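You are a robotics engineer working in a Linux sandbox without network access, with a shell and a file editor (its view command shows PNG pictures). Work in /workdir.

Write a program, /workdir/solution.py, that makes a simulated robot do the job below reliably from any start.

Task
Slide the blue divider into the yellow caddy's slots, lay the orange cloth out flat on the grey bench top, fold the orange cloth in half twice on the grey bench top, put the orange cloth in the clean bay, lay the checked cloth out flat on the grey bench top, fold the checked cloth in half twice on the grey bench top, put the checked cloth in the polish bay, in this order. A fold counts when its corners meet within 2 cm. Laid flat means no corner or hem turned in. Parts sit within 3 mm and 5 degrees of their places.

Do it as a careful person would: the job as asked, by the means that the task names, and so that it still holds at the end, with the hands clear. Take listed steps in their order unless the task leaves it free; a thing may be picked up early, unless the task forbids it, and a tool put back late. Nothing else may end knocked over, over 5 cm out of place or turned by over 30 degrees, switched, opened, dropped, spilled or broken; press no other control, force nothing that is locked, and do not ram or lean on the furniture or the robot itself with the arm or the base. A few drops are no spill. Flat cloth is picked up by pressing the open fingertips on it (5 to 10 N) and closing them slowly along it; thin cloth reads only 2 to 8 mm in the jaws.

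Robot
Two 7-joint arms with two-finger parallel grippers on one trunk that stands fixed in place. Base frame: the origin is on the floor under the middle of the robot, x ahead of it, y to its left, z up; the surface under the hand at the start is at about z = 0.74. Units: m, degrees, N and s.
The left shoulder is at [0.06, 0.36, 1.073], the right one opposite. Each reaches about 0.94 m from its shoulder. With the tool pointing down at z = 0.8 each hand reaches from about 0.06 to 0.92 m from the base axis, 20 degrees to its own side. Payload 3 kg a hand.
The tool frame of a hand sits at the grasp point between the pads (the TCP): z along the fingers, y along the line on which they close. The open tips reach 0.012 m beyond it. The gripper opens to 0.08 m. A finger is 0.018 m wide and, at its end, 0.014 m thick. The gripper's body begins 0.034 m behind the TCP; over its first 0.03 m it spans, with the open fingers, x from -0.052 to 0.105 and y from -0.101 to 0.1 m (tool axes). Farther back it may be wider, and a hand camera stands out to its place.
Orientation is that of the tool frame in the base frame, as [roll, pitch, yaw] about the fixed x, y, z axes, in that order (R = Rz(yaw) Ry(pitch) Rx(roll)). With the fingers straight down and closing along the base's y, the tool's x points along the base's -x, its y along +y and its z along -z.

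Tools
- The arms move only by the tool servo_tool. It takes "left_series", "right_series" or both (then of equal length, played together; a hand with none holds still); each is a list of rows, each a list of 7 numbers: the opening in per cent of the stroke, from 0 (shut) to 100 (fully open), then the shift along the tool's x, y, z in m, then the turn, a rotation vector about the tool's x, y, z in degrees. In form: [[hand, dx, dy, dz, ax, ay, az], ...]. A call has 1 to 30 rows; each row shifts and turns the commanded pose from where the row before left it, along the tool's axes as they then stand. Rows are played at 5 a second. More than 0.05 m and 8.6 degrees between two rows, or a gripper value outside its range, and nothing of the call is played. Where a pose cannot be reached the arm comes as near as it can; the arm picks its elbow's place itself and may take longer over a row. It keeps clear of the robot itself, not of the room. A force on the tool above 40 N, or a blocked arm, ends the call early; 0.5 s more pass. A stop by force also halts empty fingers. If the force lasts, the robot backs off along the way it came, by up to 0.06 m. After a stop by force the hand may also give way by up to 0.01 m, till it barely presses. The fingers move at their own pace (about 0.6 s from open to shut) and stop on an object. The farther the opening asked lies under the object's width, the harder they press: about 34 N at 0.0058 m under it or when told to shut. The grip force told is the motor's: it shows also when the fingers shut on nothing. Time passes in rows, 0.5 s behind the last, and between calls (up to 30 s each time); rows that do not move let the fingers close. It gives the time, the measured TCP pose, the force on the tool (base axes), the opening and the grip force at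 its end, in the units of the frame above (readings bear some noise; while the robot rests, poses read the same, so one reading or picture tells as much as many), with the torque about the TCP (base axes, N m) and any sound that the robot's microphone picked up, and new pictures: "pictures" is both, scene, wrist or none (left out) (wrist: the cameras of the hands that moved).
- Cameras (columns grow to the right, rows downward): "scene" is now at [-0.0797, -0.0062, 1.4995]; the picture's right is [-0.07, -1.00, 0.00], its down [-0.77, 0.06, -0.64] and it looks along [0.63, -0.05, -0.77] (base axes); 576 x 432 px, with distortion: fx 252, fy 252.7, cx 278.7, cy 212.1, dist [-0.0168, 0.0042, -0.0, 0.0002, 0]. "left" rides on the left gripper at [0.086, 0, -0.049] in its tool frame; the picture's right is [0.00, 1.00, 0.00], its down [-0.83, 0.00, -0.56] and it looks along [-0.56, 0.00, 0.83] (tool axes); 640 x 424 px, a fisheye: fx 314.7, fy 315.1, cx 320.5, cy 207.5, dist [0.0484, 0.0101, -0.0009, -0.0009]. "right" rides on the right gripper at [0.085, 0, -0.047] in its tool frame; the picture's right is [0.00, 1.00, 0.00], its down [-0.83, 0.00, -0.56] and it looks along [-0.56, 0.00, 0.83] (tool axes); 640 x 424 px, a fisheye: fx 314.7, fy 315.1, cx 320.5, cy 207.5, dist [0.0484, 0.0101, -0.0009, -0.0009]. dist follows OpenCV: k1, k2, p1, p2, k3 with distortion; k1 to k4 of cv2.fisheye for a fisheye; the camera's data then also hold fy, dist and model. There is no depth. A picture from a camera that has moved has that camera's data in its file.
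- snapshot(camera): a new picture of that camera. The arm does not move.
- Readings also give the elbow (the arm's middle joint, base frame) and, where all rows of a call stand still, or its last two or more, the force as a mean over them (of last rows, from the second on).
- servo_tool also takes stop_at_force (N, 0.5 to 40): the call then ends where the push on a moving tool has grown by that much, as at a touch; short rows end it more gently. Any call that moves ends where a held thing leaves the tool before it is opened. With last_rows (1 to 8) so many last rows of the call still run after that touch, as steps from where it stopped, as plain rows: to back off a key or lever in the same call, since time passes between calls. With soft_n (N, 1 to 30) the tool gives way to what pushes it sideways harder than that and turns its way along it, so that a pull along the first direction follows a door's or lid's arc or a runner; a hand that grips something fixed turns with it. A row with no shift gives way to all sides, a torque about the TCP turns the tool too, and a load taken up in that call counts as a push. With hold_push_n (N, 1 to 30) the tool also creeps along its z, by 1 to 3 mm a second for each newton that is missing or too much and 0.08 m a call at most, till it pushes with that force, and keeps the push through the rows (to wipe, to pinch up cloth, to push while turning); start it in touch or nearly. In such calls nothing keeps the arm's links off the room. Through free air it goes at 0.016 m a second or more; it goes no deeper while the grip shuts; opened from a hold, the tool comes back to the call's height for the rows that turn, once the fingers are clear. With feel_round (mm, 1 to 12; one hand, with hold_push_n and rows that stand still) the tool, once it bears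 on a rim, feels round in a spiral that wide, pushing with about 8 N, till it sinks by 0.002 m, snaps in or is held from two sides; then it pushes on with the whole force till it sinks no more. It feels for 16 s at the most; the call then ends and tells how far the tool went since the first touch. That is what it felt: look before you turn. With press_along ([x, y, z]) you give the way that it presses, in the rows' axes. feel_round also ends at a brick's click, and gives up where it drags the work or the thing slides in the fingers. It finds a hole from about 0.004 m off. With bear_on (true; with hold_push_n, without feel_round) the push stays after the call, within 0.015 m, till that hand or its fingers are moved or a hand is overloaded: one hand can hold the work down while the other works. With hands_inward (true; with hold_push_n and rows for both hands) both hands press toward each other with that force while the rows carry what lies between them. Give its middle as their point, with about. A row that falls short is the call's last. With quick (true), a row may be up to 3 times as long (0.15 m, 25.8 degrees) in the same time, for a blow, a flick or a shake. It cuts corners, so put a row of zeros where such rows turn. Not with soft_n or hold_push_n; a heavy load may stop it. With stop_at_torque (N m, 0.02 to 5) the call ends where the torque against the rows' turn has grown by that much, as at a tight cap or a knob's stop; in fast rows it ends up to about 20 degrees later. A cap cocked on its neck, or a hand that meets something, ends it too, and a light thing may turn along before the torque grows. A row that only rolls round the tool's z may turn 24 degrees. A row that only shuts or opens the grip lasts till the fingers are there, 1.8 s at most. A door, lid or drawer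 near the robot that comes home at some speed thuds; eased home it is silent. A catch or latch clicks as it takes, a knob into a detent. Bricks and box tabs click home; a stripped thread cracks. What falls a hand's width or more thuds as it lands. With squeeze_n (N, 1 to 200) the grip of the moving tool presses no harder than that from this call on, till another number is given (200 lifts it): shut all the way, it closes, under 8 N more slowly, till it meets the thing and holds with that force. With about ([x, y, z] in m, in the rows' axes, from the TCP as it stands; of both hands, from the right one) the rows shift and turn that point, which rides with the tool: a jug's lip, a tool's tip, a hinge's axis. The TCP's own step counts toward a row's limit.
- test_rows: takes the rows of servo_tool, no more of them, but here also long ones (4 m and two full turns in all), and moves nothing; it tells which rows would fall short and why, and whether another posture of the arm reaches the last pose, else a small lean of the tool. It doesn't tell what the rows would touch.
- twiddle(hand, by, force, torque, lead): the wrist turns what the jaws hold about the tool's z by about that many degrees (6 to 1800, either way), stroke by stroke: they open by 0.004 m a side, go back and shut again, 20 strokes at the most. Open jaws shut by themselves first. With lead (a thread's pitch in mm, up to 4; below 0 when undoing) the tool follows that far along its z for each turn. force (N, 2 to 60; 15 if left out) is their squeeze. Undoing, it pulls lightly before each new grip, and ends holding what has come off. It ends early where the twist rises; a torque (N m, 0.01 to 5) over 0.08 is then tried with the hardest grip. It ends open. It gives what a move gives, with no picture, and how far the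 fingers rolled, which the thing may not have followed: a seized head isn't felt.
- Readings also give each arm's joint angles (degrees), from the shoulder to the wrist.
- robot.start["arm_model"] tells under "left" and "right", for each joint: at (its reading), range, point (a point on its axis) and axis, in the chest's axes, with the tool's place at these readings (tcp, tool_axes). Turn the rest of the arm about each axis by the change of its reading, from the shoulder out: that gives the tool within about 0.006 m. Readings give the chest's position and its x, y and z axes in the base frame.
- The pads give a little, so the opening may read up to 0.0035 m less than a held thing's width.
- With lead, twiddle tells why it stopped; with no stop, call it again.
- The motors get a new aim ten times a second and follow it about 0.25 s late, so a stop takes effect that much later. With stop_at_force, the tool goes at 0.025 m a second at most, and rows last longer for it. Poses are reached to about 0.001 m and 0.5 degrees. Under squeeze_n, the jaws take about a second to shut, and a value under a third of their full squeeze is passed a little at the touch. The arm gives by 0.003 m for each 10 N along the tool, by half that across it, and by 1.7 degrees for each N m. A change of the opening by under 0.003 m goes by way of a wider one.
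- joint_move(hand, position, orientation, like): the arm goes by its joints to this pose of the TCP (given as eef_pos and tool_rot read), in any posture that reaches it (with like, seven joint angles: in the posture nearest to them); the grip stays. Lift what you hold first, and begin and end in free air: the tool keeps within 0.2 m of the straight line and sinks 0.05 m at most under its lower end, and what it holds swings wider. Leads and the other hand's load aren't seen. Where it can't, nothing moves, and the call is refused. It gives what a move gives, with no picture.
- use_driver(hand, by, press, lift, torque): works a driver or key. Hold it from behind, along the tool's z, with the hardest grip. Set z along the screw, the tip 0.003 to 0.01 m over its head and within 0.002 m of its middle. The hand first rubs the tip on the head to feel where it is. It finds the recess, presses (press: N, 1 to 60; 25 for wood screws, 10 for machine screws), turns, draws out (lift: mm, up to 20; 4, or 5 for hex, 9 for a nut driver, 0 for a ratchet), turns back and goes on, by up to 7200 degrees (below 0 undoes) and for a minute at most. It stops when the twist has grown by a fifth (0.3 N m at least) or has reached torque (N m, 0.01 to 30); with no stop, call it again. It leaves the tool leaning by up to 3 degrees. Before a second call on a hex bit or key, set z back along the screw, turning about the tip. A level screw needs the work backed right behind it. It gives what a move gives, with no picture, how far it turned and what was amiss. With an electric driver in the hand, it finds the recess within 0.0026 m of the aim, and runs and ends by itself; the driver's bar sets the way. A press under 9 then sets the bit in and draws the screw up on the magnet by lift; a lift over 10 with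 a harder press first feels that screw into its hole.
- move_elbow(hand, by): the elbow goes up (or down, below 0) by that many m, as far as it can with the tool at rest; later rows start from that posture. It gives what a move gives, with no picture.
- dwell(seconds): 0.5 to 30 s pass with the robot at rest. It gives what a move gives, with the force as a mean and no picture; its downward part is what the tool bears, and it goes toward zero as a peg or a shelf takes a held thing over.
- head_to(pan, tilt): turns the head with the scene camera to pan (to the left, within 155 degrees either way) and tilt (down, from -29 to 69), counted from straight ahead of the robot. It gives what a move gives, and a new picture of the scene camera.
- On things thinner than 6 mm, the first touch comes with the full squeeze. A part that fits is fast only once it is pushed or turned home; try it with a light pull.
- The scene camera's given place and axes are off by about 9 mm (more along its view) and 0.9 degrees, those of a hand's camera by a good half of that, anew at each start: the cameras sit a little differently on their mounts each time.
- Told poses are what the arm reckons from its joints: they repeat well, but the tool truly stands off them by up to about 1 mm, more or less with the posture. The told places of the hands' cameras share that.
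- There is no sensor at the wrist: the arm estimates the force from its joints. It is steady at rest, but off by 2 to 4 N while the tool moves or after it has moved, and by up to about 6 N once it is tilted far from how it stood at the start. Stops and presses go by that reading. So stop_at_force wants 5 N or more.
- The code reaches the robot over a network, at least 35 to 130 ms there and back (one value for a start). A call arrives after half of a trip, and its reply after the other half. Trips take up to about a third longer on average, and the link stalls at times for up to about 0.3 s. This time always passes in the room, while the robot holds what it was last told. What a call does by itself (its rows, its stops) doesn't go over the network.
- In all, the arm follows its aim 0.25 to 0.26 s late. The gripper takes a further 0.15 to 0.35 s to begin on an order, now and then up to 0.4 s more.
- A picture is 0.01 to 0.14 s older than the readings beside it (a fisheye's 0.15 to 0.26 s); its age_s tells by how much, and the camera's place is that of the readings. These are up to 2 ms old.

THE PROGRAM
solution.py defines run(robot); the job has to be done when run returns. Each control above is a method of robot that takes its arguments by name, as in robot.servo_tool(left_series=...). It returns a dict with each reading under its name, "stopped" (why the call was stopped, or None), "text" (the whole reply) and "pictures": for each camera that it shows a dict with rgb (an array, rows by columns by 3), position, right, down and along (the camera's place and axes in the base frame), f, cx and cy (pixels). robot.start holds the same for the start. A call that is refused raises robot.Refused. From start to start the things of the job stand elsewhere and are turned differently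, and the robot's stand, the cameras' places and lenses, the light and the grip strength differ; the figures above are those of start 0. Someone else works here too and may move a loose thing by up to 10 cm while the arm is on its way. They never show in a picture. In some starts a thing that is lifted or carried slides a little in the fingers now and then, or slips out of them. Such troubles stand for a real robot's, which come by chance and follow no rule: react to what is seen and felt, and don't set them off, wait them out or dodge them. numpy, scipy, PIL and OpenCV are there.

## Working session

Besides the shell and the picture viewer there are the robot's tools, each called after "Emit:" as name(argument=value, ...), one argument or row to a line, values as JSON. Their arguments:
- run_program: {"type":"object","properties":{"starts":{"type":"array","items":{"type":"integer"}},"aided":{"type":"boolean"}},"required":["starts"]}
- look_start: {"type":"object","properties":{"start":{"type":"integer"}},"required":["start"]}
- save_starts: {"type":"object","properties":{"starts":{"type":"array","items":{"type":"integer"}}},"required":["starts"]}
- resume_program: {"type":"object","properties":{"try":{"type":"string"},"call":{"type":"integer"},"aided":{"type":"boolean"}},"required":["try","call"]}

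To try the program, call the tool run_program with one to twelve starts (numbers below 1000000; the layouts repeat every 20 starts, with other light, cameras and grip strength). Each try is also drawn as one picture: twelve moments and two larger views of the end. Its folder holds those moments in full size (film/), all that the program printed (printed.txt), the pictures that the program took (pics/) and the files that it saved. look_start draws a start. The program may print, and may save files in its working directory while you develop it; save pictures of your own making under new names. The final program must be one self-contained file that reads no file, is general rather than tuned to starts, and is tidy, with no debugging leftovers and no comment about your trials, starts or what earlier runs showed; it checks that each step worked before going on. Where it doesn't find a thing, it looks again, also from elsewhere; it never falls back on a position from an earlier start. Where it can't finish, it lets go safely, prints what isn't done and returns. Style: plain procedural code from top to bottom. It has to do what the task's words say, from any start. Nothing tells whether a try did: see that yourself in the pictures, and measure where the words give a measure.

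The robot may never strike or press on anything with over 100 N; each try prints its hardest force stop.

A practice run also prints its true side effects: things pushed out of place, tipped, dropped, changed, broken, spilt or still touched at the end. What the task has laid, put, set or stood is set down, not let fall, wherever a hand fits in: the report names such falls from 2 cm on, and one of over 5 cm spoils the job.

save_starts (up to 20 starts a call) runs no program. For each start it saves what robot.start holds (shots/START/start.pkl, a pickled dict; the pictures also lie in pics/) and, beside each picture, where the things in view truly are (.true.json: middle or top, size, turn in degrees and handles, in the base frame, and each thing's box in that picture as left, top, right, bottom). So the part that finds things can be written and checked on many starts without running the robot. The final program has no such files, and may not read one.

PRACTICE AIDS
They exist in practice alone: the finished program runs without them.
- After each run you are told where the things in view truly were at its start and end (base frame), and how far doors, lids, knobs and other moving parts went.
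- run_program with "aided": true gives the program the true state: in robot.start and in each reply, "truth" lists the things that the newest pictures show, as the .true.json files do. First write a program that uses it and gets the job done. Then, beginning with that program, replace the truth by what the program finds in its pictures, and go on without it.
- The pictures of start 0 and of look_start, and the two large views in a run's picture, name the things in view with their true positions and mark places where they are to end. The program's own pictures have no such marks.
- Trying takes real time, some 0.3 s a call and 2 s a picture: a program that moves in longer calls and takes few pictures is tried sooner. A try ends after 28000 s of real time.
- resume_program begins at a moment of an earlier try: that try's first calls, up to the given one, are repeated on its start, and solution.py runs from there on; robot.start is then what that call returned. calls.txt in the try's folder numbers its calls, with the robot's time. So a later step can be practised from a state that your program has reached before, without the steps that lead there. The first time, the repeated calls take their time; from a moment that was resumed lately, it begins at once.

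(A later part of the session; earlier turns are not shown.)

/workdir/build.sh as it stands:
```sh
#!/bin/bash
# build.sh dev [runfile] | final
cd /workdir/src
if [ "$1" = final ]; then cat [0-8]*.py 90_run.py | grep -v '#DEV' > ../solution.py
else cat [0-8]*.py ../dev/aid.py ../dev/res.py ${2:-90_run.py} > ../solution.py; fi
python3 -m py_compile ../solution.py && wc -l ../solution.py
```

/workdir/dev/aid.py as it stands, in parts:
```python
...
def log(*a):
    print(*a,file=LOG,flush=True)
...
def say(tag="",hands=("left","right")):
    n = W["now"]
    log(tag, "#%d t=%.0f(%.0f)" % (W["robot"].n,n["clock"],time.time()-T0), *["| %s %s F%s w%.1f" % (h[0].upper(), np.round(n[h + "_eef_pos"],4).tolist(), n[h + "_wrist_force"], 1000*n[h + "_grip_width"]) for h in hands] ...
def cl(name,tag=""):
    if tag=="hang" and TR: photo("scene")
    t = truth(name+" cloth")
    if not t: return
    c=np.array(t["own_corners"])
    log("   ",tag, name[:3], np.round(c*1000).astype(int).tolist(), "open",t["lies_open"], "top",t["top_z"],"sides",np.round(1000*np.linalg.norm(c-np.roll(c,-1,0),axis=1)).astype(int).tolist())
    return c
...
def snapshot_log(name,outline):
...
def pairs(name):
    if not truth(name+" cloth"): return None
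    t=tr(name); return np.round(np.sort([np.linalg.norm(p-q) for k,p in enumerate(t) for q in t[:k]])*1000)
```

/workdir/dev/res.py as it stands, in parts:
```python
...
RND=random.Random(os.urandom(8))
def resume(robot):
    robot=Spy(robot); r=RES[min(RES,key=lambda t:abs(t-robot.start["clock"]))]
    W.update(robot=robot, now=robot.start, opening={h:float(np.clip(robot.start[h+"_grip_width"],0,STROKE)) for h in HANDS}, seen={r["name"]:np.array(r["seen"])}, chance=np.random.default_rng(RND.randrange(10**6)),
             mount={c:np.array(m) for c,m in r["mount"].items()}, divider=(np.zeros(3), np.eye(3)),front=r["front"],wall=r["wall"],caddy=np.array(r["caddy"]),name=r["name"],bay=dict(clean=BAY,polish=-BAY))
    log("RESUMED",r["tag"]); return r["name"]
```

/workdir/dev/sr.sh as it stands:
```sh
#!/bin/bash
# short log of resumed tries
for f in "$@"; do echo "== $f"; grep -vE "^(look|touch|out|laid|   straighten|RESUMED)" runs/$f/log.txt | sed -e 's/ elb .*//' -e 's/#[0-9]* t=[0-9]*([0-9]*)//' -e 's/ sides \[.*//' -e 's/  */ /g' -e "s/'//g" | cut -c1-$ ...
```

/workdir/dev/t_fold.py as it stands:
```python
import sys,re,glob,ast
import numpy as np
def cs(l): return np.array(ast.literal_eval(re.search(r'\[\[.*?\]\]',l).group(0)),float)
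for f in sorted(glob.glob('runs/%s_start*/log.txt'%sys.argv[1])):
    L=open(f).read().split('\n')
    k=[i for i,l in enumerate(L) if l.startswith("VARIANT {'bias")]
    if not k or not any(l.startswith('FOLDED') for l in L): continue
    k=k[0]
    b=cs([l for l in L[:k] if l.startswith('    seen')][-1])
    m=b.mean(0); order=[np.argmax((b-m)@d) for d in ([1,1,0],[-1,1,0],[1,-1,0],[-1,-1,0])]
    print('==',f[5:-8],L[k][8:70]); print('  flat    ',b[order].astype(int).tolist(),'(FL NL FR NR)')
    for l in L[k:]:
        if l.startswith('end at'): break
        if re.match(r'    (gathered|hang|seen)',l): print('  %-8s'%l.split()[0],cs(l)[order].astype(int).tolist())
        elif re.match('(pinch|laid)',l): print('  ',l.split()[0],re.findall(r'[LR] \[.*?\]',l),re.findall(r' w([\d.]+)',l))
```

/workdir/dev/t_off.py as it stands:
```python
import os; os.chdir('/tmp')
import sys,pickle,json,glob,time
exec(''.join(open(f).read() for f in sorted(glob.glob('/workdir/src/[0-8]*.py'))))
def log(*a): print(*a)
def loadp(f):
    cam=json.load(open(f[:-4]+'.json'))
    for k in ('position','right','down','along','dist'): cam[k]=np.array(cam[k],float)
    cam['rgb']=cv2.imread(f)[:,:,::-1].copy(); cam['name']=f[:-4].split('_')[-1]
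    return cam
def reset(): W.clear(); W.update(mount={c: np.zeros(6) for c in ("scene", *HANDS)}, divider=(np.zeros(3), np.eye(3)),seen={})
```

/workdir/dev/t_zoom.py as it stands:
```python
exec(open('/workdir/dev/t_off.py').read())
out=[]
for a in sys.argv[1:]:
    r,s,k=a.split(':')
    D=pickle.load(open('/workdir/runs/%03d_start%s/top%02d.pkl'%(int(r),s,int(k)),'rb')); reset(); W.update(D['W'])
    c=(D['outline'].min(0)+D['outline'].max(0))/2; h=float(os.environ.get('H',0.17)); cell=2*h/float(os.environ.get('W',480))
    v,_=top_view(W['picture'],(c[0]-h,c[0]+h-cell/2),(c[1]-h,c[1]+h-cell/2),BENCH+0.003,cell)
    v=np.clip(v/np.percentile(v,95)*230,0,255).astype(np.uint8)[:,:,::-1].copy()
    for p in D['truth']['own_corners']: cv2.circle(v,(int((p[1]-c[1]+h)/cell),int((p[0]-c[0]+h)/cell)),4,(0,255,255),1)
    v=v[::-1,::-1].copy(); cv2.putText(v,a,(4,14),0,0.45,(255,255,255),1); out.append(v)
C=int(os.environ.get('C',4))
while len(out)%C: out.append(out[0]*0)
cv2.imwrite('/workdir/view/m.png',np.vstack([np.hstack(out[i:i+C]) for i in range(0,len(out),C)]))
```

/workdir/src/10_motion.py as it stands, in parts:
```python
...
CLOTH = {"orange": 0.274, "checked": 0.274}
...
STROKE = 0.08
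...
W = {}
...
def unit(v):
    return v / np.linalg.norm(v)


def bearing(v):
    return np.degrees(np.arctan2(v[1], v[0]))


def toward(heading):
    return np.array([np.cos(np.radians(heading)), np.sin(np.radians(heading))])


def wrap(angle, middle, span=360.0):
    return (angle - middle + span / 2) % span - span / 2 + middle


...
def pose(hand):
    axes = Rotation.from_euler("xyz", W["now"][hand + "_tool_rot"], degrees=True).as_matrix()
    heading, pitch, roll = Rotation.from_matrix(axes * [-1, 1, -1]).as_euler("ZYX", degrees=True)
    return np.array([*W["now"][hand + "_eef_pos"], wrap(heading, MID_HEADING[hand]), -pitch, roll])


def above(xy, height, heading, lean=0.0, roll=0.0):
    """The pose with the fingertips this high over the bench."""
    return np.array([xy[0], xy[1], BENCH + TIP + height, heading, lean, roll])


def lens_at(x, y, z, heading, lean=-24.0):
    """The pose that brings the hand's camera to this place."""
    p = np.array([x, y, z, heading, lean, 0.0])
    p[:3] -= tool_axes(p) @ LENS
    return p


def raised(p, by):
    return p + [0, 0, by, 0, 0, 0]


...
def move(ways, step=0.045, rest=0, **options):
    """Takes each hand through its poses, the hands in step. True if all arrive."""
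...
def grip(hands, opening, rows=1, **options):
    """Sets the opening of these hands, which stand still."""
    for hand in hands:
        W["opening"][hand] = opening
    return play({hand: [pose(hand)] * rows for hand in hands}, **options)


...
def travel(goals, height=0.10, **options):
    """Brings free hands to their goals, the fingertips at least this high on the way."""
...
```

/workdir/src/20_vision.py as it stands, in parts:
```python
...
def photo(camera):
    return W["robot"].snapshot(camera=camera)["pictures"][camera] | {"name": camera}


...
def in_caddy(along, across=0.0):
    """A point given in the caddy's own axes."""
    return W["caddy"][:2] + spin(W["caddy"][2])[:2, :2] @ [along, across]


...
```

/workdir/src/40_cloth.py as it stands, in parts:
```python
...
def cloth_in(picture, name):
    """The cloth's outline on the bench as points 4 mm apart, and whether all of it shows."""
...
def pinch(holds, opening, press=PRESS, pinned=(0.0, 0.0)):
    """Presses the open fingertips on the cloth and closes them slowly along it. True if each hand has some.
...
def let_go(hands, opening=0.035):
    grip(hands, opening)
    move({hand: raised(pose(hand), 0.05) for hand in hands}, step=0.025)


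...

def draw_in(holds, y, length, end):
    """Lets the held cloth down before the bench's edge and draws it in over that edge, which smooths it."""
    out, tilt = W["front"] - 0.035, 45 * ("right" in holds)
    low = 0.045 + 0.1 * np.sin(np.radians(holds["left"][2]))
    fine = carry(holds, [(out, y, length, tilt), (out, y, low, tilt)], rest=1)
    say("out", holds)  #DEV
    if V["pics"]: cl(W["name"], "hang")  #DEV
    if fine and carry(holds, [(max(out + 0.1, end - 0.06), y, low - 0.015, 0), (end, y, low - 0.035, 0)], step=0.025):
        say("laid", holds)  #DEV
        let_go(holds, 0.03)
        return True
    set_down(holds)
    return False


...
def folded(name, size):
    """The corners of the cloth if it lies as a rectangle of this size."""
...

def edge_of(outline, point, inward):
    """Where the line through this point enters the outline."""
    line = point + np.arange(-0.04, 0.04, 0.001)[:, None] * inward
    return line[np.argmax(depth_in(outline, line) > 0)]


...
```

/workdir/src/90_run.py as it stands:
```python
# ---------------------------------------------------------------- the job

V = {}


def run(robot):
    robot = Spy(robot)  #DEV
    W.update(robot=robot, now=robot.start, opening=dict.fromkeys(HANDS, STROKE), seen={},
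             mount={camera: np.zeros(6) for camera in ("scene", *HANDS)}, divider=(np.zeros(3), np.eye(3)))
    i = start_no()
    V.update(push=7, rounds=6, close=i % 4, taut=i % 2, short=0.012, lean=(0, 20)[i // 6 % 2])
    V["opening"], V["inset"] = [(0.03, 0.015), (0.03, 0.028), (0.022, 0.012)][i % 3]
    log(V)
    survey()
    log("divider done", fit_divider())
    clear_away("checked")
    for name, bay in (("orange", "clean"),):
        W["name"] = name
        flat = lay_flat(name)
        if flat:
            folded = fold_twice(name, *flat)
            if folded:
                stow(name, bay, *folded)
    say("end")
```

```bash
cd /workdir; python3 dev/t_fold.py 012 | cut -c1-150; for s in 0 1 2 3 4 7 10 11; do grep -B6 "FOLDED \[0.14 0.14" runs/012_start$s/log.txt | grep -oE "^look[0-9]+" | tail -1 | sed "s/look/12:$s:/"; done | tr '\n' ' '
```

```text
== 012_start0 {'bias2': 0.006, 'hems': 0, 'op2': 0.06, 'tilt': 35, 'pz': 0.0
  flat     [[662, 1, 747], [388, 0, 741], [670, -268, 742], [395, -273, 741]] (FL NL FR NR)
   pinch ['L [0.5254, -0.0153, 0.7539]', 'R [0.5299, -0.252, 0.7537]'] ['2.4', '2.4']
  gathered [[643, 4, 747], [406, 1, 741], [651, -271, 741], [414, -273, 741]]
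  hang     [[220, 10, 668], [206, 14, 673], [216, -261, 663], [207, -259, 673]]
   laid ['L [0.449, -0.0057, 0.762]', 'R [0.4507, -0.2422, 0.7611]'] ['2.4', '2.2']
  seen     [[330, 14, 741], [327, 13, 745], [329, -263, 741], [329, -260, 743]]
   pinch ['L [0.3973, -0.1303, 0.7573]'] ['3.8']
  gathered [[334, 6, 741], [329, -3, 746], [334, -259, 742], [335, -242, 743]]
  hang     [[344, -18, 741], [244, -8, 728], [238, -168, 717], [194, 44, 673]]
   laid ['L [0.3703, -0.0211, 0.7629]'] ['2.2']
  seen     [[384, -29, 741], [244, 45, 741], [201, -62, 682], [274, 64, 741]]
== 012_start1 {'bias2': 0.006, 'hems': 0.018, 'op2': 0.06, 'tilt': 45, 'pz':
  flat     [[668, 5, 741], [398, -7, 755], [669, -269, 741], [395, -275, 741]] (FL NL FR NR)
   pinch ['L [0.525, -0.0171, 0.7549]', 'R [0.5289, -0.2541, 0.7538]'] ['6.7', '3.2']
  gathered [[649, 7, 741], [420, -6, 755], [650, -272, 741], [415, -276, 741]]
  hang     [[307, 12, 658], [280, 11, 688], [307, -263, 664], [304, -257, 677]]
   laid ['L [0.5114, -0.0066, 0.7633]', 'R [0.512, -0.2436, 0.7625]'] ['2.4', '2.4']
  seen     [[390, 15, 741], [415, 12, 754], [391, -264, 741], [393, -255, 743]]
   pinch ['L [0.4392, -0.13, 0.755]'] ['7.3']
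  gathered [[388, -9, 741], [412, -13, 756], [387, -245, 742], [386, -225, 742]]
  hang     [[303, 31, 658], [331, 19, 669], [296, 30, 657], [292, 58, 705]]
   laid ['L [0.4664, -0.0217, 0.7633]'] ['3.2']
  seen     [[359, 47, 741], [360, 29, 741], [357, 42, 746], [385, 55, 741]]
== 012_start10 {'bias2': 0.006, 'hems': 0.018, 'op2': 0.07, 'tilt': 45, 'pz':
  flat     [[656, -113, 741], [411, -76, 749], [674, -360, 741], [402, -352, 741]] (FL NL FR NR)
   pinch ['L [0.5419, -0.1011, 0.7538]', 'R [0.5335, -0.3378, 0.7542]'] ['10.7', '2.9']
  gathered [[638, -115, 741], [430, -79, 748], [637, -367, 741], [425, -356, 741]]
  hang     [[201, -118, 684], [195, -88, 679], [218, -370, 679], [200, -365, 689]]
   laid ['L [0.4502, -0.105, 0.7632]', 'R [0.4501, -0.3441, 0.7617]'] ['10.4', '2.9']
  seen     [[354, -119, 749], [345, -89, 758], [342, -371, 741], [344, -363, 743]]
   pinch ['L [0.381, -0.2354, 0.7543]'] ['3.0']
  gathered [[352, -141, 751], [336, -121, 759], [337, -347, 741], [341, -332, 744]]
  hang     [[224, -85, 663], [227, -71, 671], [196, -70, 673], [185, -78, 690]]
   laid ['L [0.3645, -0.1207, 0.763]'] ['3.1']
  seen     [[240, -75, 739], [255, -62, 741], [262, -63, 753], [274, -68, 751]]
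== 012_start11 {'bias2': 0.006, 'hems': 0, 'op2': 0.07, 'tilt': 35, 'pz': 0.0
  flat     [[671, 7, 742], [396, 15, 744], [669, -264, 741], [397, -259, 741]] (FL NL FR NR)
   pinch ['L [0.5308, -0.0073, 0.7546]', 'R [0.526, -0.2446, 0.7534]'] ['10.8', '10.0']
  gathered [[652, 10, 741], [417, 16, 744], [650, -266, 741], [417, -259, 741]]
  hang     [[312, 8, 660], [292, 12, 677], [316, -263, 667], [304, -260, 695]]
   laid ['L [0.5133, -0.0047, 0.7623]', 'R [0.5134, -0.2421, 0.7638]'] ['10.8', '4.0']
  seen     [[391, 11, 748], [404, 12, 751], [397, -264, 745], [416, -261, 744]]
   pinch ['L [0.4596, -0.1301, 0.7552]'] ['5.6']
  gathered [[392, -11, 747], [402, -20, 752], [398, -247, 744], [416, -233, 745]]
  hang     [[323, 34, 656], [339, 34, 677], [319, 40, 656], [306, 27, 674]]
   laid ['L [0.4643, -0.0212, 0.7636]'] ['3.2']
  seen     [[344, 42, 741], [365, 42, 741], [343, 48, 746], [358, 35, 748]]
== 012_start2 {'bias2': 0.006, 'hems': 0, 'op2': 0.07, 'tilt': 45, 'pz': 0.0
  flat     [[661, -3, 750], [399, 11, 742], [673, -267, 742], [398, -260, 741]] (FL NL FR NR)
   pinch ['L [0.5309, -0.0086, 0.754]', 'R [0.5274, -0.2454, 0.7546]'] ['10.6', '10.6']
  gathered [[642, -1, 750], [418, 13, 742], [654, -267, 742], [418, -262, 741]]
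  hang     [[315, 2, 673], [306, 14, 682], [310, -261, 661], [299, -256, 678]]
   laid ['L [0.5124, -0.0041, 0.7612]', 'R [0.513, -0.2421, 0.7623]'] ['10.5', '10.5']
  seen     [[391, 13, 741], [406, 18, 745], [390, -261, 741], [402, -254, 743]]
   pinch ['L [0.4572, -0.13, 0.7576]'] ['5.4']
  gathered [[392, -10, 741], [398, -17, 748], [390, -242, 741], [406, -226, 743]]
  hang     [[300, 38, 656], [339, 39, 679], [305, 50, 673], [297, 38, 692]]
   laid ['L [0.4639, -0.019, 0.7629]'] ['3.2']
  seen     [[352, 50, 749], [393, 59, 743], [362, 58, 747], [380, 48, 752]]
== 012_start3 {'bias2': 0.006, 'hems': 0, 'op2': 0.07, 'tilt': 35, 'pz': 0.0
  flat     [[665, 19, 743], [400, 7, 741], [669, -247, 742], [394, -233, 741]] (FL NL FR NR)
   pinch ['L [0.5343, -0.0034, 0.7548]', 'R [0.5303, -0.2401, 0.7532]'] ['8.5', '2.7']
  gathered [[645, 23, 743], [423, 6, 741], [651, -249, 741], [413, -234, 741]]
  hang     [[315, 24, 673], [297, 20, 688], [317, -242, 664], [299, -230, 673]]
   laid ['L [0.5141, -0.0046, 0.7625]', 'R [0.515, -0.2418, 0.7631]'] ['2.9', '2.6']
  seen     [[411, 30, 752], [407, 13, 744], [393, -241, 741], [394, -231, 743]]
   pinch ['L [0.4629, -0.1115, 0.7555]'] ['7.0']
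  gathered [[415, 10, 751], [408, -10, 743], [400, -223, 741], [403, -208, 743]]
  hang     [[317, 7, 646], [319, 35, 673], [312, 40, 670], [307, 40, 690]]
   laid ['L [0.465, -0.0208, 0.7622]'] ['4.3']
  seen     [[335, 17, 747], [350, 33, 750], [357, 48, 749], [373, 46, 745]]
== 012_start4 {'bias2': 0.006, 'hems': 0, 'op2': 0.06, 'tilt': 45, 'pz': 0.0
  flat     [[684, -60, 745], [409, -31, 741], [652, -329, 747], [382, -303, 741]] (FL NL FR NR)
   pinch ['L [0.5417, -0.0631, 0.7545]', 'R [0.5175, -0.2993, 0.7535]'] ['2.9', '2.6']
  gathered [[649, -46, 745], [434, -33, 741], [635, -323, 747], [400, -304, 741]]
  hang     [[282, -30, 680], [251, -32, 686], [273, -303, 667], [259, -305, 677]]
   laid ['L [0.4654, -0.0544, 0.762]', 'R [0.4657, -0.2933, 0.7618]'] ['2.9', '2.2']
  seen     [[358, -27, 743], [355, -34, 744], [345, -303, 741], [347, -306, 743]]
   pinch ['L [0.4179, -0.1782, 0.7548]'] ['9.0']
  gathered [[358, -46, 744], [356, -60, 744], [350, -285, 742], [352, -286, 744]]
  hang     [[360, -58, 741], [280, -73, 660], [282, -188, 713], [278, -16, 672]]
   laid ['L [0.421, -0.07, 0.7629]'] ['6.1']
  seen     [[420, -64, 741], [290, -27, 746], [282, -148, 742], [315, 8, 741]]
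== 012_start7 {'bias2': 0.006, 'hems': 0, 'op2': 0.07, 'tilt': 35, 'pz': 0.0
  flat     [[666, -54, 745], [395, -43, 741], [667, -324, 745], [395, -316, 741]] (FL NL FR NR)
   pinch ['L [0.5294, -0.0649, 0.7543]', 'R [0.5251, -0.3025, 0.7539]'] ['2.5', '2.5']
  gathered [[647, -51, 745], [414, -44, 741], [654, -325, 745], [420, -320, 741]]
  hang     [[268, -37, 672], [259, -41, 681], [272, -306, 651], [252, -314, 695]]
   laid ['L [0.4639, -0.0544, 0.7606]', 'R [0.4646, -0.2918, 0.7611]'] ['2.2', '2.2']
  seen     [[345, -32, 741], [345, -38, 743], [329, -307, 746], [362, -311, 742]]
   pinch ['L [0.4007, -0.1793, 0.7545]'] ['3.4']
  gathered [[350, -62, 741], [351, -69, 743], [331, -283, 746], [364, -285, 743]]
  hang     [[260, -57, 653], [266, -26, 670], [241, -17, 667], [255, -48, 670]]
   laid ['L [0.4144, -0.0723, 0.7635]'] ['3.4']
  seen     [[290, -43, 745], [311, -16, 743], [305, -7, 744], [304, -39, 746]]
12:0:14 12:1:13 12:2:13 12:3:17 12:4:17 12:7:16 12:10:19 12:11:18 
```

```bash
cd /workdir; H=0.15 W=340 C=4 python3 dev/t_zoom.py 12:1:12 12:1:13 12:2:12 12:2:13 12:3:16 12:3:17 12:7:15 12:7:16 12:10:18 12:10:19 12:11:17 12:11:18
```

```text
(no output)
```

View /workdir/view/m.png

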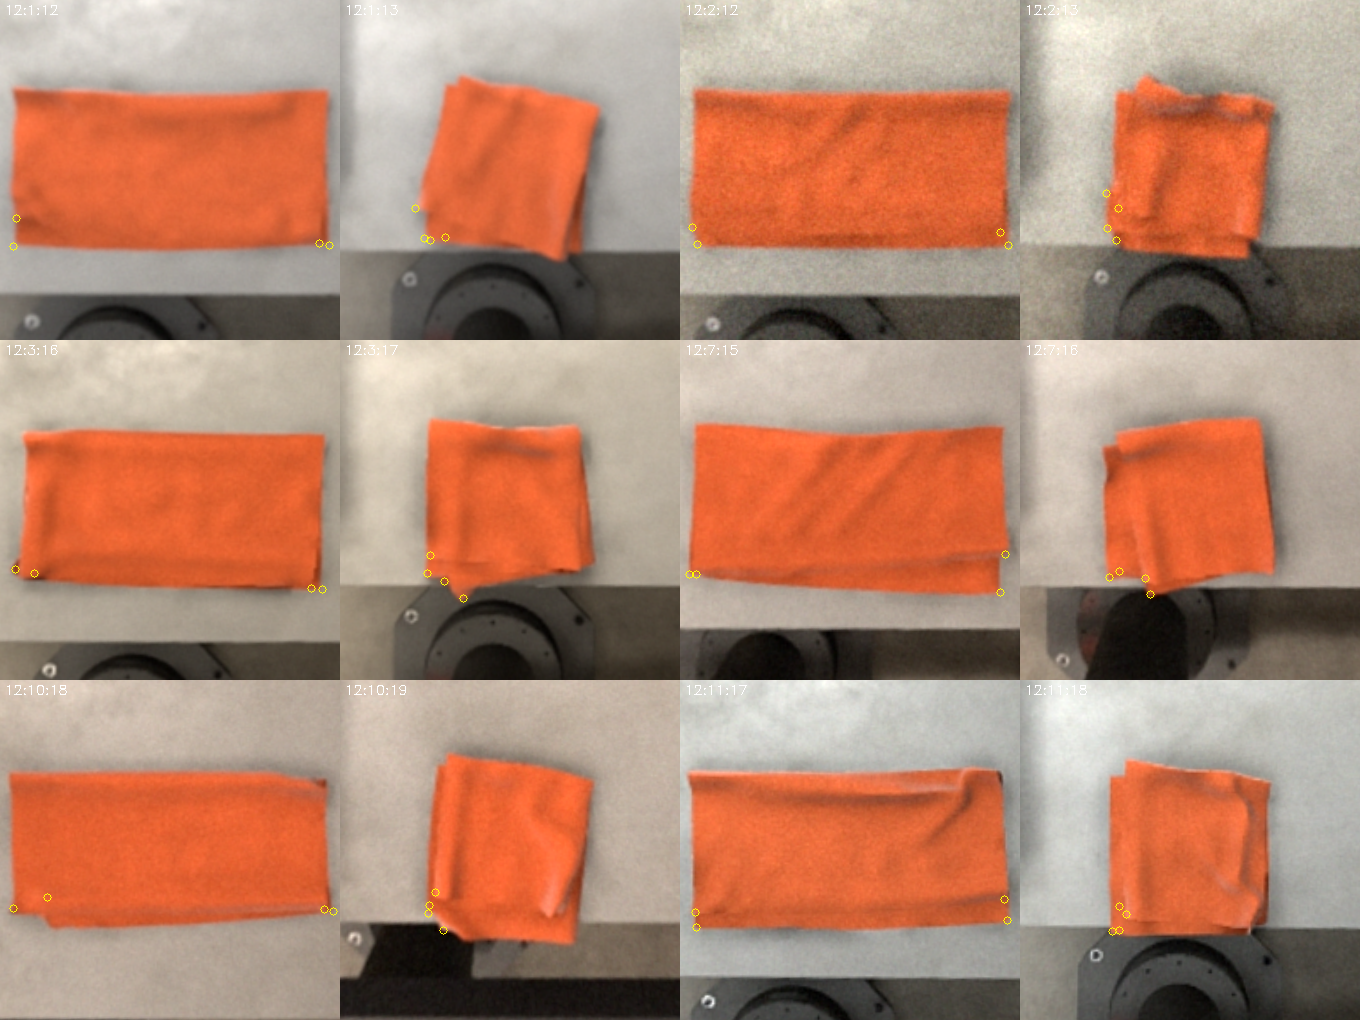

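```bash
cd /workdir; N=230 dev/sr.sh 013_start0 014_start0 015_start0; cat dev/x12.py | head -60
```

```text
== 013_start0
start | L [0.4002, -0.1003, 0.9011] F[0.6, -0.4, -0.3] w79.9
 [[329, -260, 743], [327, 13, 745], [330, 14, 741], [329, -263, 741]]
TRIAL -0.03 0 0.0022
o=0.070 | L [0.3974, -0.1545, 0.7543] F[-1.3, 3.9, 12.0] w70.2
 [[329, -260, 743], [327, 13, 745], [330, 13, 741], [329, -263, 741]]
o=0.055 | L [0.3977, -0.1556, 0.7539] F[-1.2, 1.8, 13.3] w53.2
 [[333, -256, 743], [329, 4, 745], [332, 5, 741], [332, -259, 741]]
o=0.040 | L [0.3982, -0.1542, 0.754] F[1.0, -0.8, 14.0] w38.9
 [[333, -247, 743], [329, -2, 745], [333, -2, 741], [333, -251, 741]]
o=0.025 | L [0.3984, -0.1554, 0.7541] F[-1.5, 1.5, 18.7] w24.6
 [[334, -242, 743], [329, -11, 745], [333, -10, 741], [333, -246, 741]]
o=0.012 | L [0.3982, -0.1554, 0.7541] F[0.6, 0.3, 19.9] w13.8
 [[335, -240, 743], [330, -15, 745], [333, -14, 741], [334, -243, 741]]
o=0.000 | L [0.398, -0.1549, 0.7541] F[2.3, 0.2, 20.8] w10.0
 [[335, -240, 743], [330, -16, 745], [334, -15, 741], [334, -243, 741]]
 SHORT [[0.003, 0.005, 0.015, 0.3, 0.4, 0.4]] stops so far: 2, the hardest at 40 N
open | L [0.3948, -0.1498, 0.7776] F[0.2, 0.4, -1.2] w70.2
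 [[328, -262, 743], [331, 6, 745], [334, 6, 741], [327, -263, 741]]
TRIAL 0.03 0 0.0055
o=0.070 | L [0.3976, -0.0951, 0.7542] F[-1.0, 0.4, 13.0] w70.2
 [[328, -262, 743], [331, 5, 745], [335, 6, 741], [327, -263, 741]]
o=0.055 | L [0.3985, -0.0959, 0.7541] F[-1.7, 2.9, 26.3] w54.3
 [[327, -256, 743], [335, 0, 746], [339, 0, 741], [326, -257, 741]]
o=0.040 | L [0.3989, -0.0954, 0.754] F[0.7, 3.2, 35.9] w39.7
 [[328, -248, 743], [336, -7, 746], [340, -7, 741], [327, -249, 741]]
 STOP call 28 stopped in row 1 (left hand): the force on the tool passed its limit at 45 N (the readings are from after the stop); the commanded pose is now the mea
o=0.025 | L [0.3988, -0.0966, 0.7545] F[-0.1, -0.5, 1.7] w23.8
 [[328, -243, 743], [335, -15, 745], [339, -14, 741], [328, -244, 741]]
o=0.012 | L [0.3991, -0.0966, 0.754] F[-2.3, -1.9, 15.0] w11.3
 [[329, -237, 743], [337, -20, 746], [341, -20, 741], [328, -240, 741]]
o=0.000 | L [0.3983, -0.0947, 0.754] F[1.1, -1.2, 22.0] w3.5
 [[330, -232, 743], [336, -22, 746], [340, -22, 741], [329, -237, 741]]
 SHORT [[0.003, 0.005, 0.016, 0.1, 0.3, 0.5]] stops so far: 3, the hardest at 45 N
open | L [0.3942, -0.0889, 0.7727] F[-0.7, -0.5, -1.2] w69.9
 [[332, -264, 743], [329, 8, 743], [332, 4, 741], [331, -271, 741]]
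TRIAL 0 -0.0 0.0005
o=0.070 | L [0.3972, -0.1236, 0.7545] F[-0.1, -0.5, 4.1] w69.9
 [[332, -264, 743], [329, 8, 743], [332, 4, 741], [331, -271, 741]]
o=0.055 | L [0.3976, -0.124, 0.7544] F[0.6, -0.4, 4.0] w55.1
 [[333, -258, 743], [331, 1, 743], [334, -2, 741], [333, -265, 741]]
o=0.040 | L [0.3967, -0.1243, 0.7543] F[-1.0, -0.1, 7.2] w37.8
 [[335, -252, 743], [331, -5, 743], [335, -8, 741], [335, -259, 741]]
o=0.025 | L [0.3971, -0.1231, 0.7544] F[0.5, -0.9, 5.5] w23.5
 [[336, -244, 743], [332, -10, 744], [336, -12, 741], [335, -252, 741]]
o=0.012 | L [0.3972, -0.1237, 0.7545] F[0.8, -0.7, 4.3] w9.7
 [[339, -239, 743], [335, -16, 745], [338, -16, 741], [336, -250, 742]]
o=0.000 | L [0.3978, -0.1237, 0.7545] F[-0.6, -0.4, 8.1] w3.5
 [[338, -237, 743], [336, -20, 745], [338, -20, 741], [336, -250, 741]]
open | L [0.3963, -0.1223, 0.7894] F[-0.5, 0.2, -0.7] w69.7
 [[323, -260, 742], [333, 7, 743], [335, 5, 741], [325, -272, 742]]
TRIAL 0 0.04 0.0022
o=0.070 | L [0.4373, -0.1252, 0.754] F[-1.3, 2.9, 9.8] w69.7
 [[323, -260, 742], [333, 7, 743], [335, 5, 741], [325, -272, 742]]
o=0.055 | L [0.4376, -0.1256, 0.7541] F[-0.8, 1.7, 12.2] w52.9
 [[327, -259, 743], [337, 4, 744], [340, 2, 741], [329, -270, 742]]
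o=0.040 | L [0.4377, -0.1251, 0.754] F[0.2, 0.1, 15.4] w38.9
 [[331, -256, 742], [340, 0, 744], [343, -3, 741], [333, -268, 742]]
o=0.025 | L [0.4374, -0.1251, 0.7539] F[1.2, 2.1, 19.5] w24.6
 [[335, -253, 742], [343, -5, 744], [346, -7, 741], [338, -265, 742]]
o=0.012 | L [0.4374, -0.1259, 0.7541] F[0.5, 2.0, 23.7] w11.1
 [[337, -252, 742], [346, -9, 744], [349, -12, 741], [341, -264, 742]]
o=0.000 | L [0.4375, -0.1256, 0.7541] F[1.3, -1.4, 25.5] w5.7
 [[338, -251, 743], [346, -10, 744], [349, -12, 741], [343, -264, 742]]
 SHORT [[0.003, 0.004, 0.016, 0.3, 0.7, 0.6]] stops so far: 3, the hardest at 45 N
open | L [0.4343, -0.1208, 0.776] F[-0.7, 1.3, -1.2] w69.9
 [[325, -265, 742], [327, 2, 743], [331, -1, 741], [328, -277, 742]]
EDGE 1 0.0 True
edge | L [0.3799, -0.0308, 0.7542] F[-0.3, 3.1, 8.9] w2.4
 [[324, -261, 742], [343, -2, 745], [345, -6, 741], [326, -273, 742]]
lifted | L [0.3789, -0.0709, 0.8106] F[-0.8, 0.7, -1.5] w2.4
 [[324, -261, 742], [343, -41, 802], [349, -38, 792], [326, -273, 742]]
back | L [0.3802, -0.0306, 0.8161] F[0.7, 0.2, -2.4] w35.4
 [[324, -261, 742], [332, 0, 741], [341, -1, 741], [326, -273, 742]]
EDGE -1 4.0 True
edge | L [0.3745, -0.2358, 0.7537] F[0.3, -2.3, 4.6] w7.3
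 [[327, -255, 758], [332, 0, 741], [341, -1, 741], [339, -264, 743]]
lifted | L [0.3755, -0.1942, 0.8113] F[-0.5, -0.9, -0.2] w7.3
 [[330, -218, 814], [332, 0, 741], [341, -1, 741], [347, -227, 804]]
back | L [0.3738, -0.2354, 0.8151] F[-0.4, -0.5, -1.8] w35.4
 [[325, -262, 742], [332, 0, 741], [341, -1, 741], [330, -270, 741]]
== 014_start0
VARIANT {bias2: 0.002, hems: 0.0, op2: 0.06, press2: 0.005, deep: 0.04, off: 0.006, roll: 0.0, press3: 0.004, aside: 0.015, low: 0.016}
 seen ora [[329, -260, 743], [327, 13, 745], [330, 14, 741], [329, -263, 741]] open 0.51 top 0.75
FOLDED [0.14 0.27] corners [2. 3. 4. 4.] sides 3 rect [0.138 0.278] PAIRS [ 4. 5. 273. 274. 276. 277.]
pinch | L [0.3977, -0.129, 0.7541] F[-1.3, -2.5, 12.7] w8.9
 gathered ora [[333, -241, 743], [331, -13, 747], [335, -6, 741], [332, -245, 741]] open 0.44 top 0.77
 seen ora [[332, 48, 746], [343, 73, 741], [298, 42, 745], [320, 40, 746]] open 0.29 top 0.765
FOLDED [0.14 0.14] corners [ 3. 3. 5. 18.] sides 13 rect [0.158 0.163] PAIRS [14. 22. 28. 35. 41. 55.]
pinch | L [0.3395, 0.0025, 0.756] F[-4.9, 0.4, 16.6] w0.0
 SHORT [[0.0, 0.002, 0.009, 0.1, 0.0, 0.0]] stops so far: 2, the hardest at 40 N
== 015_start0
VARIANT {hand: left, from_hem: 0.05, deep2: 0.032, press2: 0.0022, tilt2: 0, bias2: -0.003, low2: 0.014, wide: 0.06, deep: 0.04, off: 0.006, roll: 3.0, press3: 0.003, aside: 0.015, low: 0.016}
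 seen ora [[329, -260, 743], [327, 13, 745], [330, 14, 741], [329, -263, 741]] open 0.51 top 0.75
FOLDED [0.14 0.27] corners [2. 3. 4. 3.] sides 3 rect [0.138 0.278] PAIRS [ 4. 5. 273. 274. 276. 277.]
pinch | L [0.3781, -0.2306, 0.7541] F[-1.6, -3.7, 7.0] w3.5
 gathered ora [[343, -255, 758], [326, 5, 745], [330, 6, 741], [357, -252, 741]] open 0.47 top 0.761
 over ora [[337, -51, 785], [326, 5, 745], [330, 6, 741], [364, -51, 763]] open 0.25 top 0.79
down | L [0.3781, -0.0222, 0.7658] F[0.3, -0.4, 1.5] w3.0
 down ora [[338, -41, 768], [326, 5, 745], [330, 6, 741], [364, -41, 746]] open 0.25 top 0.782
 seen ora [[332, 16, 756], [326, 5, 745], [329, 6, 741], [354, -8, 773]] open 0.25 top 0.776
FOLDED [0.14 0.14] corners [5. 5. 2. 4.] sides 4 rect [0.142 0.14 ] PAIRS [ 5. 17. 18. 37. 42. 43.]
pinch | L [0.3679, -0.0432, 0.7547] F[-4.2, -1.2, 9.1] w11.3
 edge ora [[352, 8, 771], [345, -6, 747], [350, -1, 741], [397, -13, 764]] open 0.23 top 0.78
over bay | L [0.5855, 0.1806, 0.9495] F[-1.1, -1.1, -0.1] w6.2
 hang ora [[627, 169, 969], [623, 201, 931], [627, 196, 926], [600, 151, 943]] open 0.1 top 0.973
in bay | L [0.5864, 0.28, 0.7684] F[-0.6, -1.1, 4.0] w6.2
 down ora [[633, 288, 789], [622, 303, 752], [629, 296, 746], [603, 252, 763]] open 0.22 top 0.791
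 stowed ora [[644, 310, 766], [632, 315, 755], [632, 306, 745], [610, 271, 780]] open 0.25 top 0.78
STOWED [13. 17. 25. 54. 54. 55.]
V = dict(pics=False)
def shot(tag):
    photo("left"); say(tag,["left"]); c=tr()
    log("      ",np.round(1000*c).astype(int).tolist())
def edge_pinch(hand,hem,inward,depth,roll=0.0,press=PRESS):
    heading=wrap(bearing(inward)-90,MID_HEADING[hand],180)
    sense=np.sign(toward(heading+90)@inward)
    opening=depth+0.006
    if not touch({hand:(hem+inward*(depth-opening/2),heading,0.0,sense*roll)},opening): return False
    p=raised(pose(hand),-press); ops=np.linspace(opening,0,int(opening/0.004)+1)
    lag=np.r_[opening,opening,ops,0]
    play({hand:[p+[*(inward*(opening-o)/2),0,0,0,0] for o in lag]},[opening,*ops,0,0],squeeze_n=30)
    return held([hand])
def run(robot):
    name=resume(robot); W["opening"].update(left=STROKE,right=STROKE)
    travel({"left":above([0.40,-0.1],0.15,0),"right":resting("right")})
    shot("start"); c=tr(); m=c.mean(0)[:2]+[0.068,0]
    for dy,dx,press in ((-0.03,0,0.0022),(0.03,0,0.0055),(0,-0.0,0.0005),(0,0.04,0.0022)):
        log("TRIAL",dy,dx,press)
        touch({"left":(m+[dx,dy],0.0,0.0)},0.07); p=raised(pose("left"),-press)
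        for o in (0.07,0.055,0.04,0.025,0.012,0.0):
            play({"left":[p]},[o],squeeze_n=30); shot("o=%.3f"%o)
        play({"left":[p]*2},[0.07,0.07]); move({"left":raised(p,0.04)},step=0.02); shot("open")
    for end,roll in ((1,0.0),(-1,4.0)):
        c=tr(); k=c[np.argsort(-end*c[:,1])[:2]].mean(0)[:2]
        log("EDGE",end,roll,edge_pinch("left",k+[0.05,0],np.array([0,-end]),0.032,roll)); shot("edge")
        p=pose("left"); move({"left":p+[0,-end*0.04,0.06,0,0,0]},step=0.02); shot("lifted")
        move({"left":raised(p,0.012)},step=0.02); let_go(["left"]); shot("back")
```

```bash
cd /workdir; cp src/40_cloth.py dev/old4_40_cloth.py; python3 - <<'E'
import re
s=open('src/40_cloth.py').read()
s=s.replace('''def draw_in(holds, y, length, end):''','''def draw_in(holds, y, length, end, keep=False):''')
s=s.replace('''        say("laid", holds)  #DEV
        let_go(holds, 0.03)
        return True''','''        say("laid", holds)  #DEV
        if not keep:
            let_go(holds, 0.03)
        return True''')
i=s.index('def edge_of(')
s=s[:i]+'''def end_of(outline, inward):
    """The middle of the end at which this direction enters the folded cloth."""
    aside = np.array([-inward[1], inward[0]])
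    along, across = outline @ inward, outline @ aside
    band = across[np.abs(along - np.percentile(along, 3) - 0.04) < 0.02]
    middle = (np.percentile(band, 20) + np.percentile(band, 80)) / 2
    return middle * aside + np.median(along[(np.abs(across - middle) < 0.045) & (along < along.min() + 0.05)]) * inward


def pinch_edge(edge, inward, depth, press, heading):
    """Pins the cloth with one fingertip this far in and pushes its edge up against that finger with the other."""
    opening, heading = depth + V["off"], wrap(bearing(inward) - 90, heading, 180)
    return pinch({"left": (edge + (depth - opening / 2) * inward, heading, 0.0, V["roll"] * toward(heading + 90) @ inward)}, opening, press, inward)


def fold_second(name, corners):
    """Draws the halved cloth out by its right end, then brings that end back over the other one. Gives its corners."""
    side, way, depth = CLOTH[name], unit(corners[0] - corners[1]), V["deep2"]
    if not pinch_edge(end_of(W["outline"], way), way, depth, V["press2"], 0):
        return None
    photo("left"); cl(name, "gathered")  #DEV
    start, length, y = pose("left"), side - depth, W["caddy"][1] - 0.27
    move({"left": above(start[:2] + 0.9 * length * way, length + 0.01, start[3])}, step=0.03)
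    if not draw_in({"left": (np.zeros(2), -90.0, 0.0)}, y, length + 0.01, W["front"] + V["room"] + length, keep=True):
        return None
    travel({"right": lens_at(0.46, y - 0.28, 1.15, 90)}, rest=2)
    W["picture"] = photo("right")
    outline, _ = cloth_in(W["picture"], name)
    snapshot_log(name, outline)  #DEV
    start = pose("left")[:2]
    way = unit(start - end_of(outline, np.array([1.0, 0.0])))
    end = end_of(outline, way) + (depth + V["bias2"]) * way
    log("strip", np.round(end - depth * way, 4), round(bearing(way), 1), "length", round(np.linalg.norm(start - end) + depth, 4))  #DEV
    middle, radius, heading = (start + end) / 2, np.linalg.norm(start - end) / 2, bearing(way) - 90
    course = [above(middle + along * radius * way, height * radius, heading) for along, height in ((0.7, 0.4), (0, 0.9), (-0.5, 0.65), (-0.85, 0.3))]
    move({"left": course}, step=0.015)
    photo("left"); cl(name, "over")  #DEV
    move({"left": above(end, V["low2"], heading)}, step=0.01, rest=1)
    say("down", ["left"]); photo("left"); cl(name, "down")  #DEV
    let_go(["left"], V["wide"])
    W["seen"][name] = middle - side / 4 * way
    return folded(name, np.full(2, side / 2))


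def stow(name, bay, corners):
    """Takes the folded cloth by its last crease and lays it into its bay."""
    along, length, inward = W["bay"][bay], CLOTH[name] / 2 - V["deep"], unit(corners[3] - corners[0])
    if not pinch_edge(end_of(W["outline"], inward), inward, V["deep"], V["press3"], -90):
        return False
    photo("left"); cl(name, "edge")  #DEV
    heading, sense = W["caddy"][2] - 180 * (along > 0), -1 if along > 0 else 1
    start = pose("left")
    fine = move({"left": [above(start[:2] + 0.5 * length * inward, 0.7 * length, start[3]), above(start[:2] + length * inward, length + 0.10, start[3])]}, step=0.02)
    fine = fine and move({"left": above(in_caddy(along, -sense * 0.07), length + 0.10, heading)}, step=0.035, rest=2)
    say("over bay", ["left"]); photo("left"); cl(name, "hang")  #DEV
    course = [(-0.075, length + 0.025), (-0.02, 0.78 * length), (0.02, 0.45 * length), (0.07 - V["deep"], V["low"])]
    move({"left": [above(in_caddy(along, sense * across), height, heading) for across, height in course]}, step=0.015)
    say("in bay", ["left"]); photo("left"); cl(name, "down")  #DEV
    grip(["left"], 0.04)
    move({"left": raised(pose("left"), 0.10)}, step=0.02)
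    W["opening"]["left"] = STROKE
    travel({"left": lens_at(*in_caddy(along), 1.08, -90)}, rest=2)
    photo("left"); cl(name, "stowed"); log("STOWED", pairs(name))  #DEV
    return True
'''
open('src/40_cloth.py','w').write(s)
E
cat > dev/x14.py <<'E'
V = dict(pics=False, stride=0.005)
def pick(**k):
    c={a:RND.choice(b) for a,b in k.items()}; V.update(c); log("VARIANT",c)
def run(robot):
    name=resume(robot); W["opening"].update(left=STROKE,right=STROKE)
    pick(deep2=[0.032],press2=[0.0022],room=[0.05],bias2=[0.0],low2=[0.012],wide=[0.04],deep=[0.04],off=[0.006],roll=[1.5],press3=[0.003],low=[0.016])
    corners=folded(name,np.array([0.137,0.274]))
    corners=fold_second(name,corners)
    if corners is not None: stow(name,"clean",corners)
E
./build.sh dev ../dev/x14.py; cat dev/fake2.py | head -40
```

```text
1155 ../solution.py
# dry run with synthetic outlines, to catch coding errors in folds and stowing
import sys,os,pickle,glob,copy
exec(open('/workdir/dev/fake.py').read().split("def look_at")[0])
def rect(c,size,h=3):
    k=(np.array([[1,1],[1,-1],[-1,-1],[-1,1]])*size/2)@G['spin'](h)[:2,:2].T+c
    return np.vstack([a+np.arange(0,1,0.004/np.linalg.norm(b-a))[:,None]*(b-a) for a,b in zip(k,np.roll(k,-1,0))])
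import inspect; N=[0]
D=looks[5]; rb.pic=D['W']['picture']; rb.truth=[D['truth'],dict(D['truth'],name='checked cloth')]
def look_at(name):
    f=[x.function for x in inspect.stack()]; G["photo"]("right") if False else W["robot"].snapshot(camera="right")
    c=W['seen'].get(name,np.array([0.55,-0.2])); print(f[1:3],np.round(c,3))
    if 'clear_away' in f: return None
    if 'fold_second' in f or 'stow' in f: return rect(c,np.array([.137,.137]))
    if 'fold_first' in f: return rect(c,np.array([.137,.274]))
    N[0]+=1
    return [rect(c,np.array([.15,.12])),rect(c,np.array([.15,.26])),rect(c,np.array([.24,.274])),rect(np.array([W['front']+.09,c[1]]),np.array([.25,.274])),rect(c,np.array([.274,.274]))][min(N[0]-1,4)]
G['look_at']=look_at
G['run'](rb)
```

Emit:
resume_program(
  try="012_start0",
  call=119,
  aided=true,
)

```text
start 0: the program ran to its end; ended at 271 s after 19 calls; force stops 0; side effects: none; picture: runs/016_start0/film.png
truly, at the start (base frame, m): blue divider middle [0.489, 0.421, 0.78], turned -70.0 degrees; orange cloth middle [0.412, -0.271, 0.758], its own corners [[0.389, -0.289, 0.741], [0.35, -0.206, 0.741], [0.438, -0.183, 0.741], [0.485, -0.351, 0.741]], 30% lying open; grey bench top top [0.645, 0.295, 0.74], turned 90.0 degrees; clean bay top [0.57, 0.25, 0.744], turned -180.0 degrees; checked cloth middle [0.638, -0.255, 0.757], its own corners [[0.694, -0.303, 0.744], [0.683, -0.192, 0.743], [0.63, -0.143, 0.744], [0.603, -0.316, 0.745]], 27% lying open; polish bay top [0.38, 0.25, 0.744], turned -180.0 degrees; yellow wiper caddy middle [0.475, 0.25, 0.767], turned -180.0 degrees; divider rest middle [0.489, 0.421, 0.751], turned -70.0 degrees
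truly, at the end (base frame, m): blue divider middle [0.489, 0.421, 0.78], turned -70.0 degrees; orange cloth middle [0.388, -0.031, 0.745], its own corners [[0.359, 0.005, 0.743], [0.288, 0.032, 0.741], [0.283, 0.023, 0.752], [0.362, 0.008, 0.743]], 33% lying open; clean bay top [0.57, 0.25, 0.744], turned -180.0 degrees; checked cloth middle [0.771, -0.438, 0.759], its own corners [[0.738, -0.497, 0.741], [0.795, -0.463, 0.741], [0.767, -0.404, 0.741], [0.729, -0.39, 0.741]], 21% lying open; polish bay top [0.38, 0.25, 0.744], turned -180.0 degrees; yellow wiper caddy middle [0.475, 0.25, 0.767], turned -180.0 degrees; divider rest middle [0.489, 0.421, 0.751], turned -70.0 degrees
```

```bash
cd /workdir; N=230 dev/sr.sh 016_start0; grep -E "^(out|laid)" runs/016_start0/log.txt | cut -c1-120; ls runs/016_start0/pics | grep png | tr '\n' ' '; cat dev/pm.py
```

```text
== 016_start0
VARIANT {deep2: 0.032, press2: 0.0022, room: 0.05, bias2: 0.0, low2: 0.012, wide: 0.04, deep: 0.04, off: 0.006, roll: 1.5, press3: 0.003, low: 0.016}
 seen ora [[329, -260, 743], [327, 13, 745], [330, 14, 741], [329, -263, 741]] open 0.51 top 0.75
FOLDED [0.14 0.27] corners [2. 3. 4. 4.] sides 3 rect [0.138 0.278] PAIRS [ 4. 5. 273. 274. 276. 277.]
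pinch | L [0.3962, -0.2318, 0.754] F[-0.8, -3.4, 6.1] w3.0
 gathered ora [[353, -261, 742], [326, 7, 745], [330, 7, 741], [355, -263, 741]] open 0.47 top 0.76
 seen ora [[526, 29, 779], [288, 32, 741], [283, 23, 751], [525, 21, 776]] open 0.46 top 0.783
strip [ 0.3582 -0.0465] 6.7 length 0.181
 over ora [[371, -6, 751], [288, 32, 741], [283, 23, 751], [370, 3, 744]] open 0.33 top 0.776
down | L [0.3906, -0.0436, 0.7637] F[0.0, 0.2, 0.1] w2.7
 down ora [[359, -7, 743], [288, 32, 741], [283, 23, 752], [361, 3, 743]] open 0.32 top 0.767
 seen ora [[359, 5, 743], [288, 32, 741], [283, 23, 752], [362, 8, 743]] open 0.33 top 0.767
FOLDED [0.14 0.14] corners [7. 3. 2. 0.] sides 39 rect [0.18 0.137] PAIRS [ 4. 15. 76. 78. 79. 81.]
out #8 t=255(40) | L [0.2112, -0.0214, 0.7977] F[-0.6, 0.6, -0.3] w2.7 elb 0.20 [13, 8, -7, 128, 2, 44, -76]
laid #9 t=258(51) | L [0.5378, -0.0216, 0.762] F[-1.3, -0.4, -0.1] w2.7 elb 0.20 [13, 8, -7, 128, 2, 44, -76]
150_right.png 152_right.png 156_left.png 162_right.png 164_left.png 167_left.png 171_right.png # montage of program pictures: pm.py RUN:START:NNN_cam ...  (env C, S)
import sys,os
from PIL import Image,ImageDraw
C=int(os.environ.get('C',3)); S=float(os.environ.get('S',0.8)); w,h=int(640*S),int(424*S)
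ims=[]
for a in sys.argv[1:]:
    r,s,k=a.split(':'); d='/workdir/runs/%03d_start%s/'%(int(r),s)
    f=d+('pics/%s.png'%k if '_' in k else 'top%02d.png'%int(k))
    im=Image.open(f).convert('RGB'); im.thumbnail((w,h)); ImageDraw.Draw(im).text((4,4),a); ims.append(im)
m=Image.new('RGB',(w*C,h*((len(ims)+C-1)//C)))
for i,im in enumerate(ims): m.paste(im,(w*(i%C),h*(i//C)))
m.save('/workdir/view/m.png')
```

```bash
cd /workdir; C=3 S=0.72 python3 dev/pm.py 16:0:156_left 16:0:162_right 16:0:164_left 16:0:167_left 16:0:171_right 16:0:2
```

```text
(no output)
```

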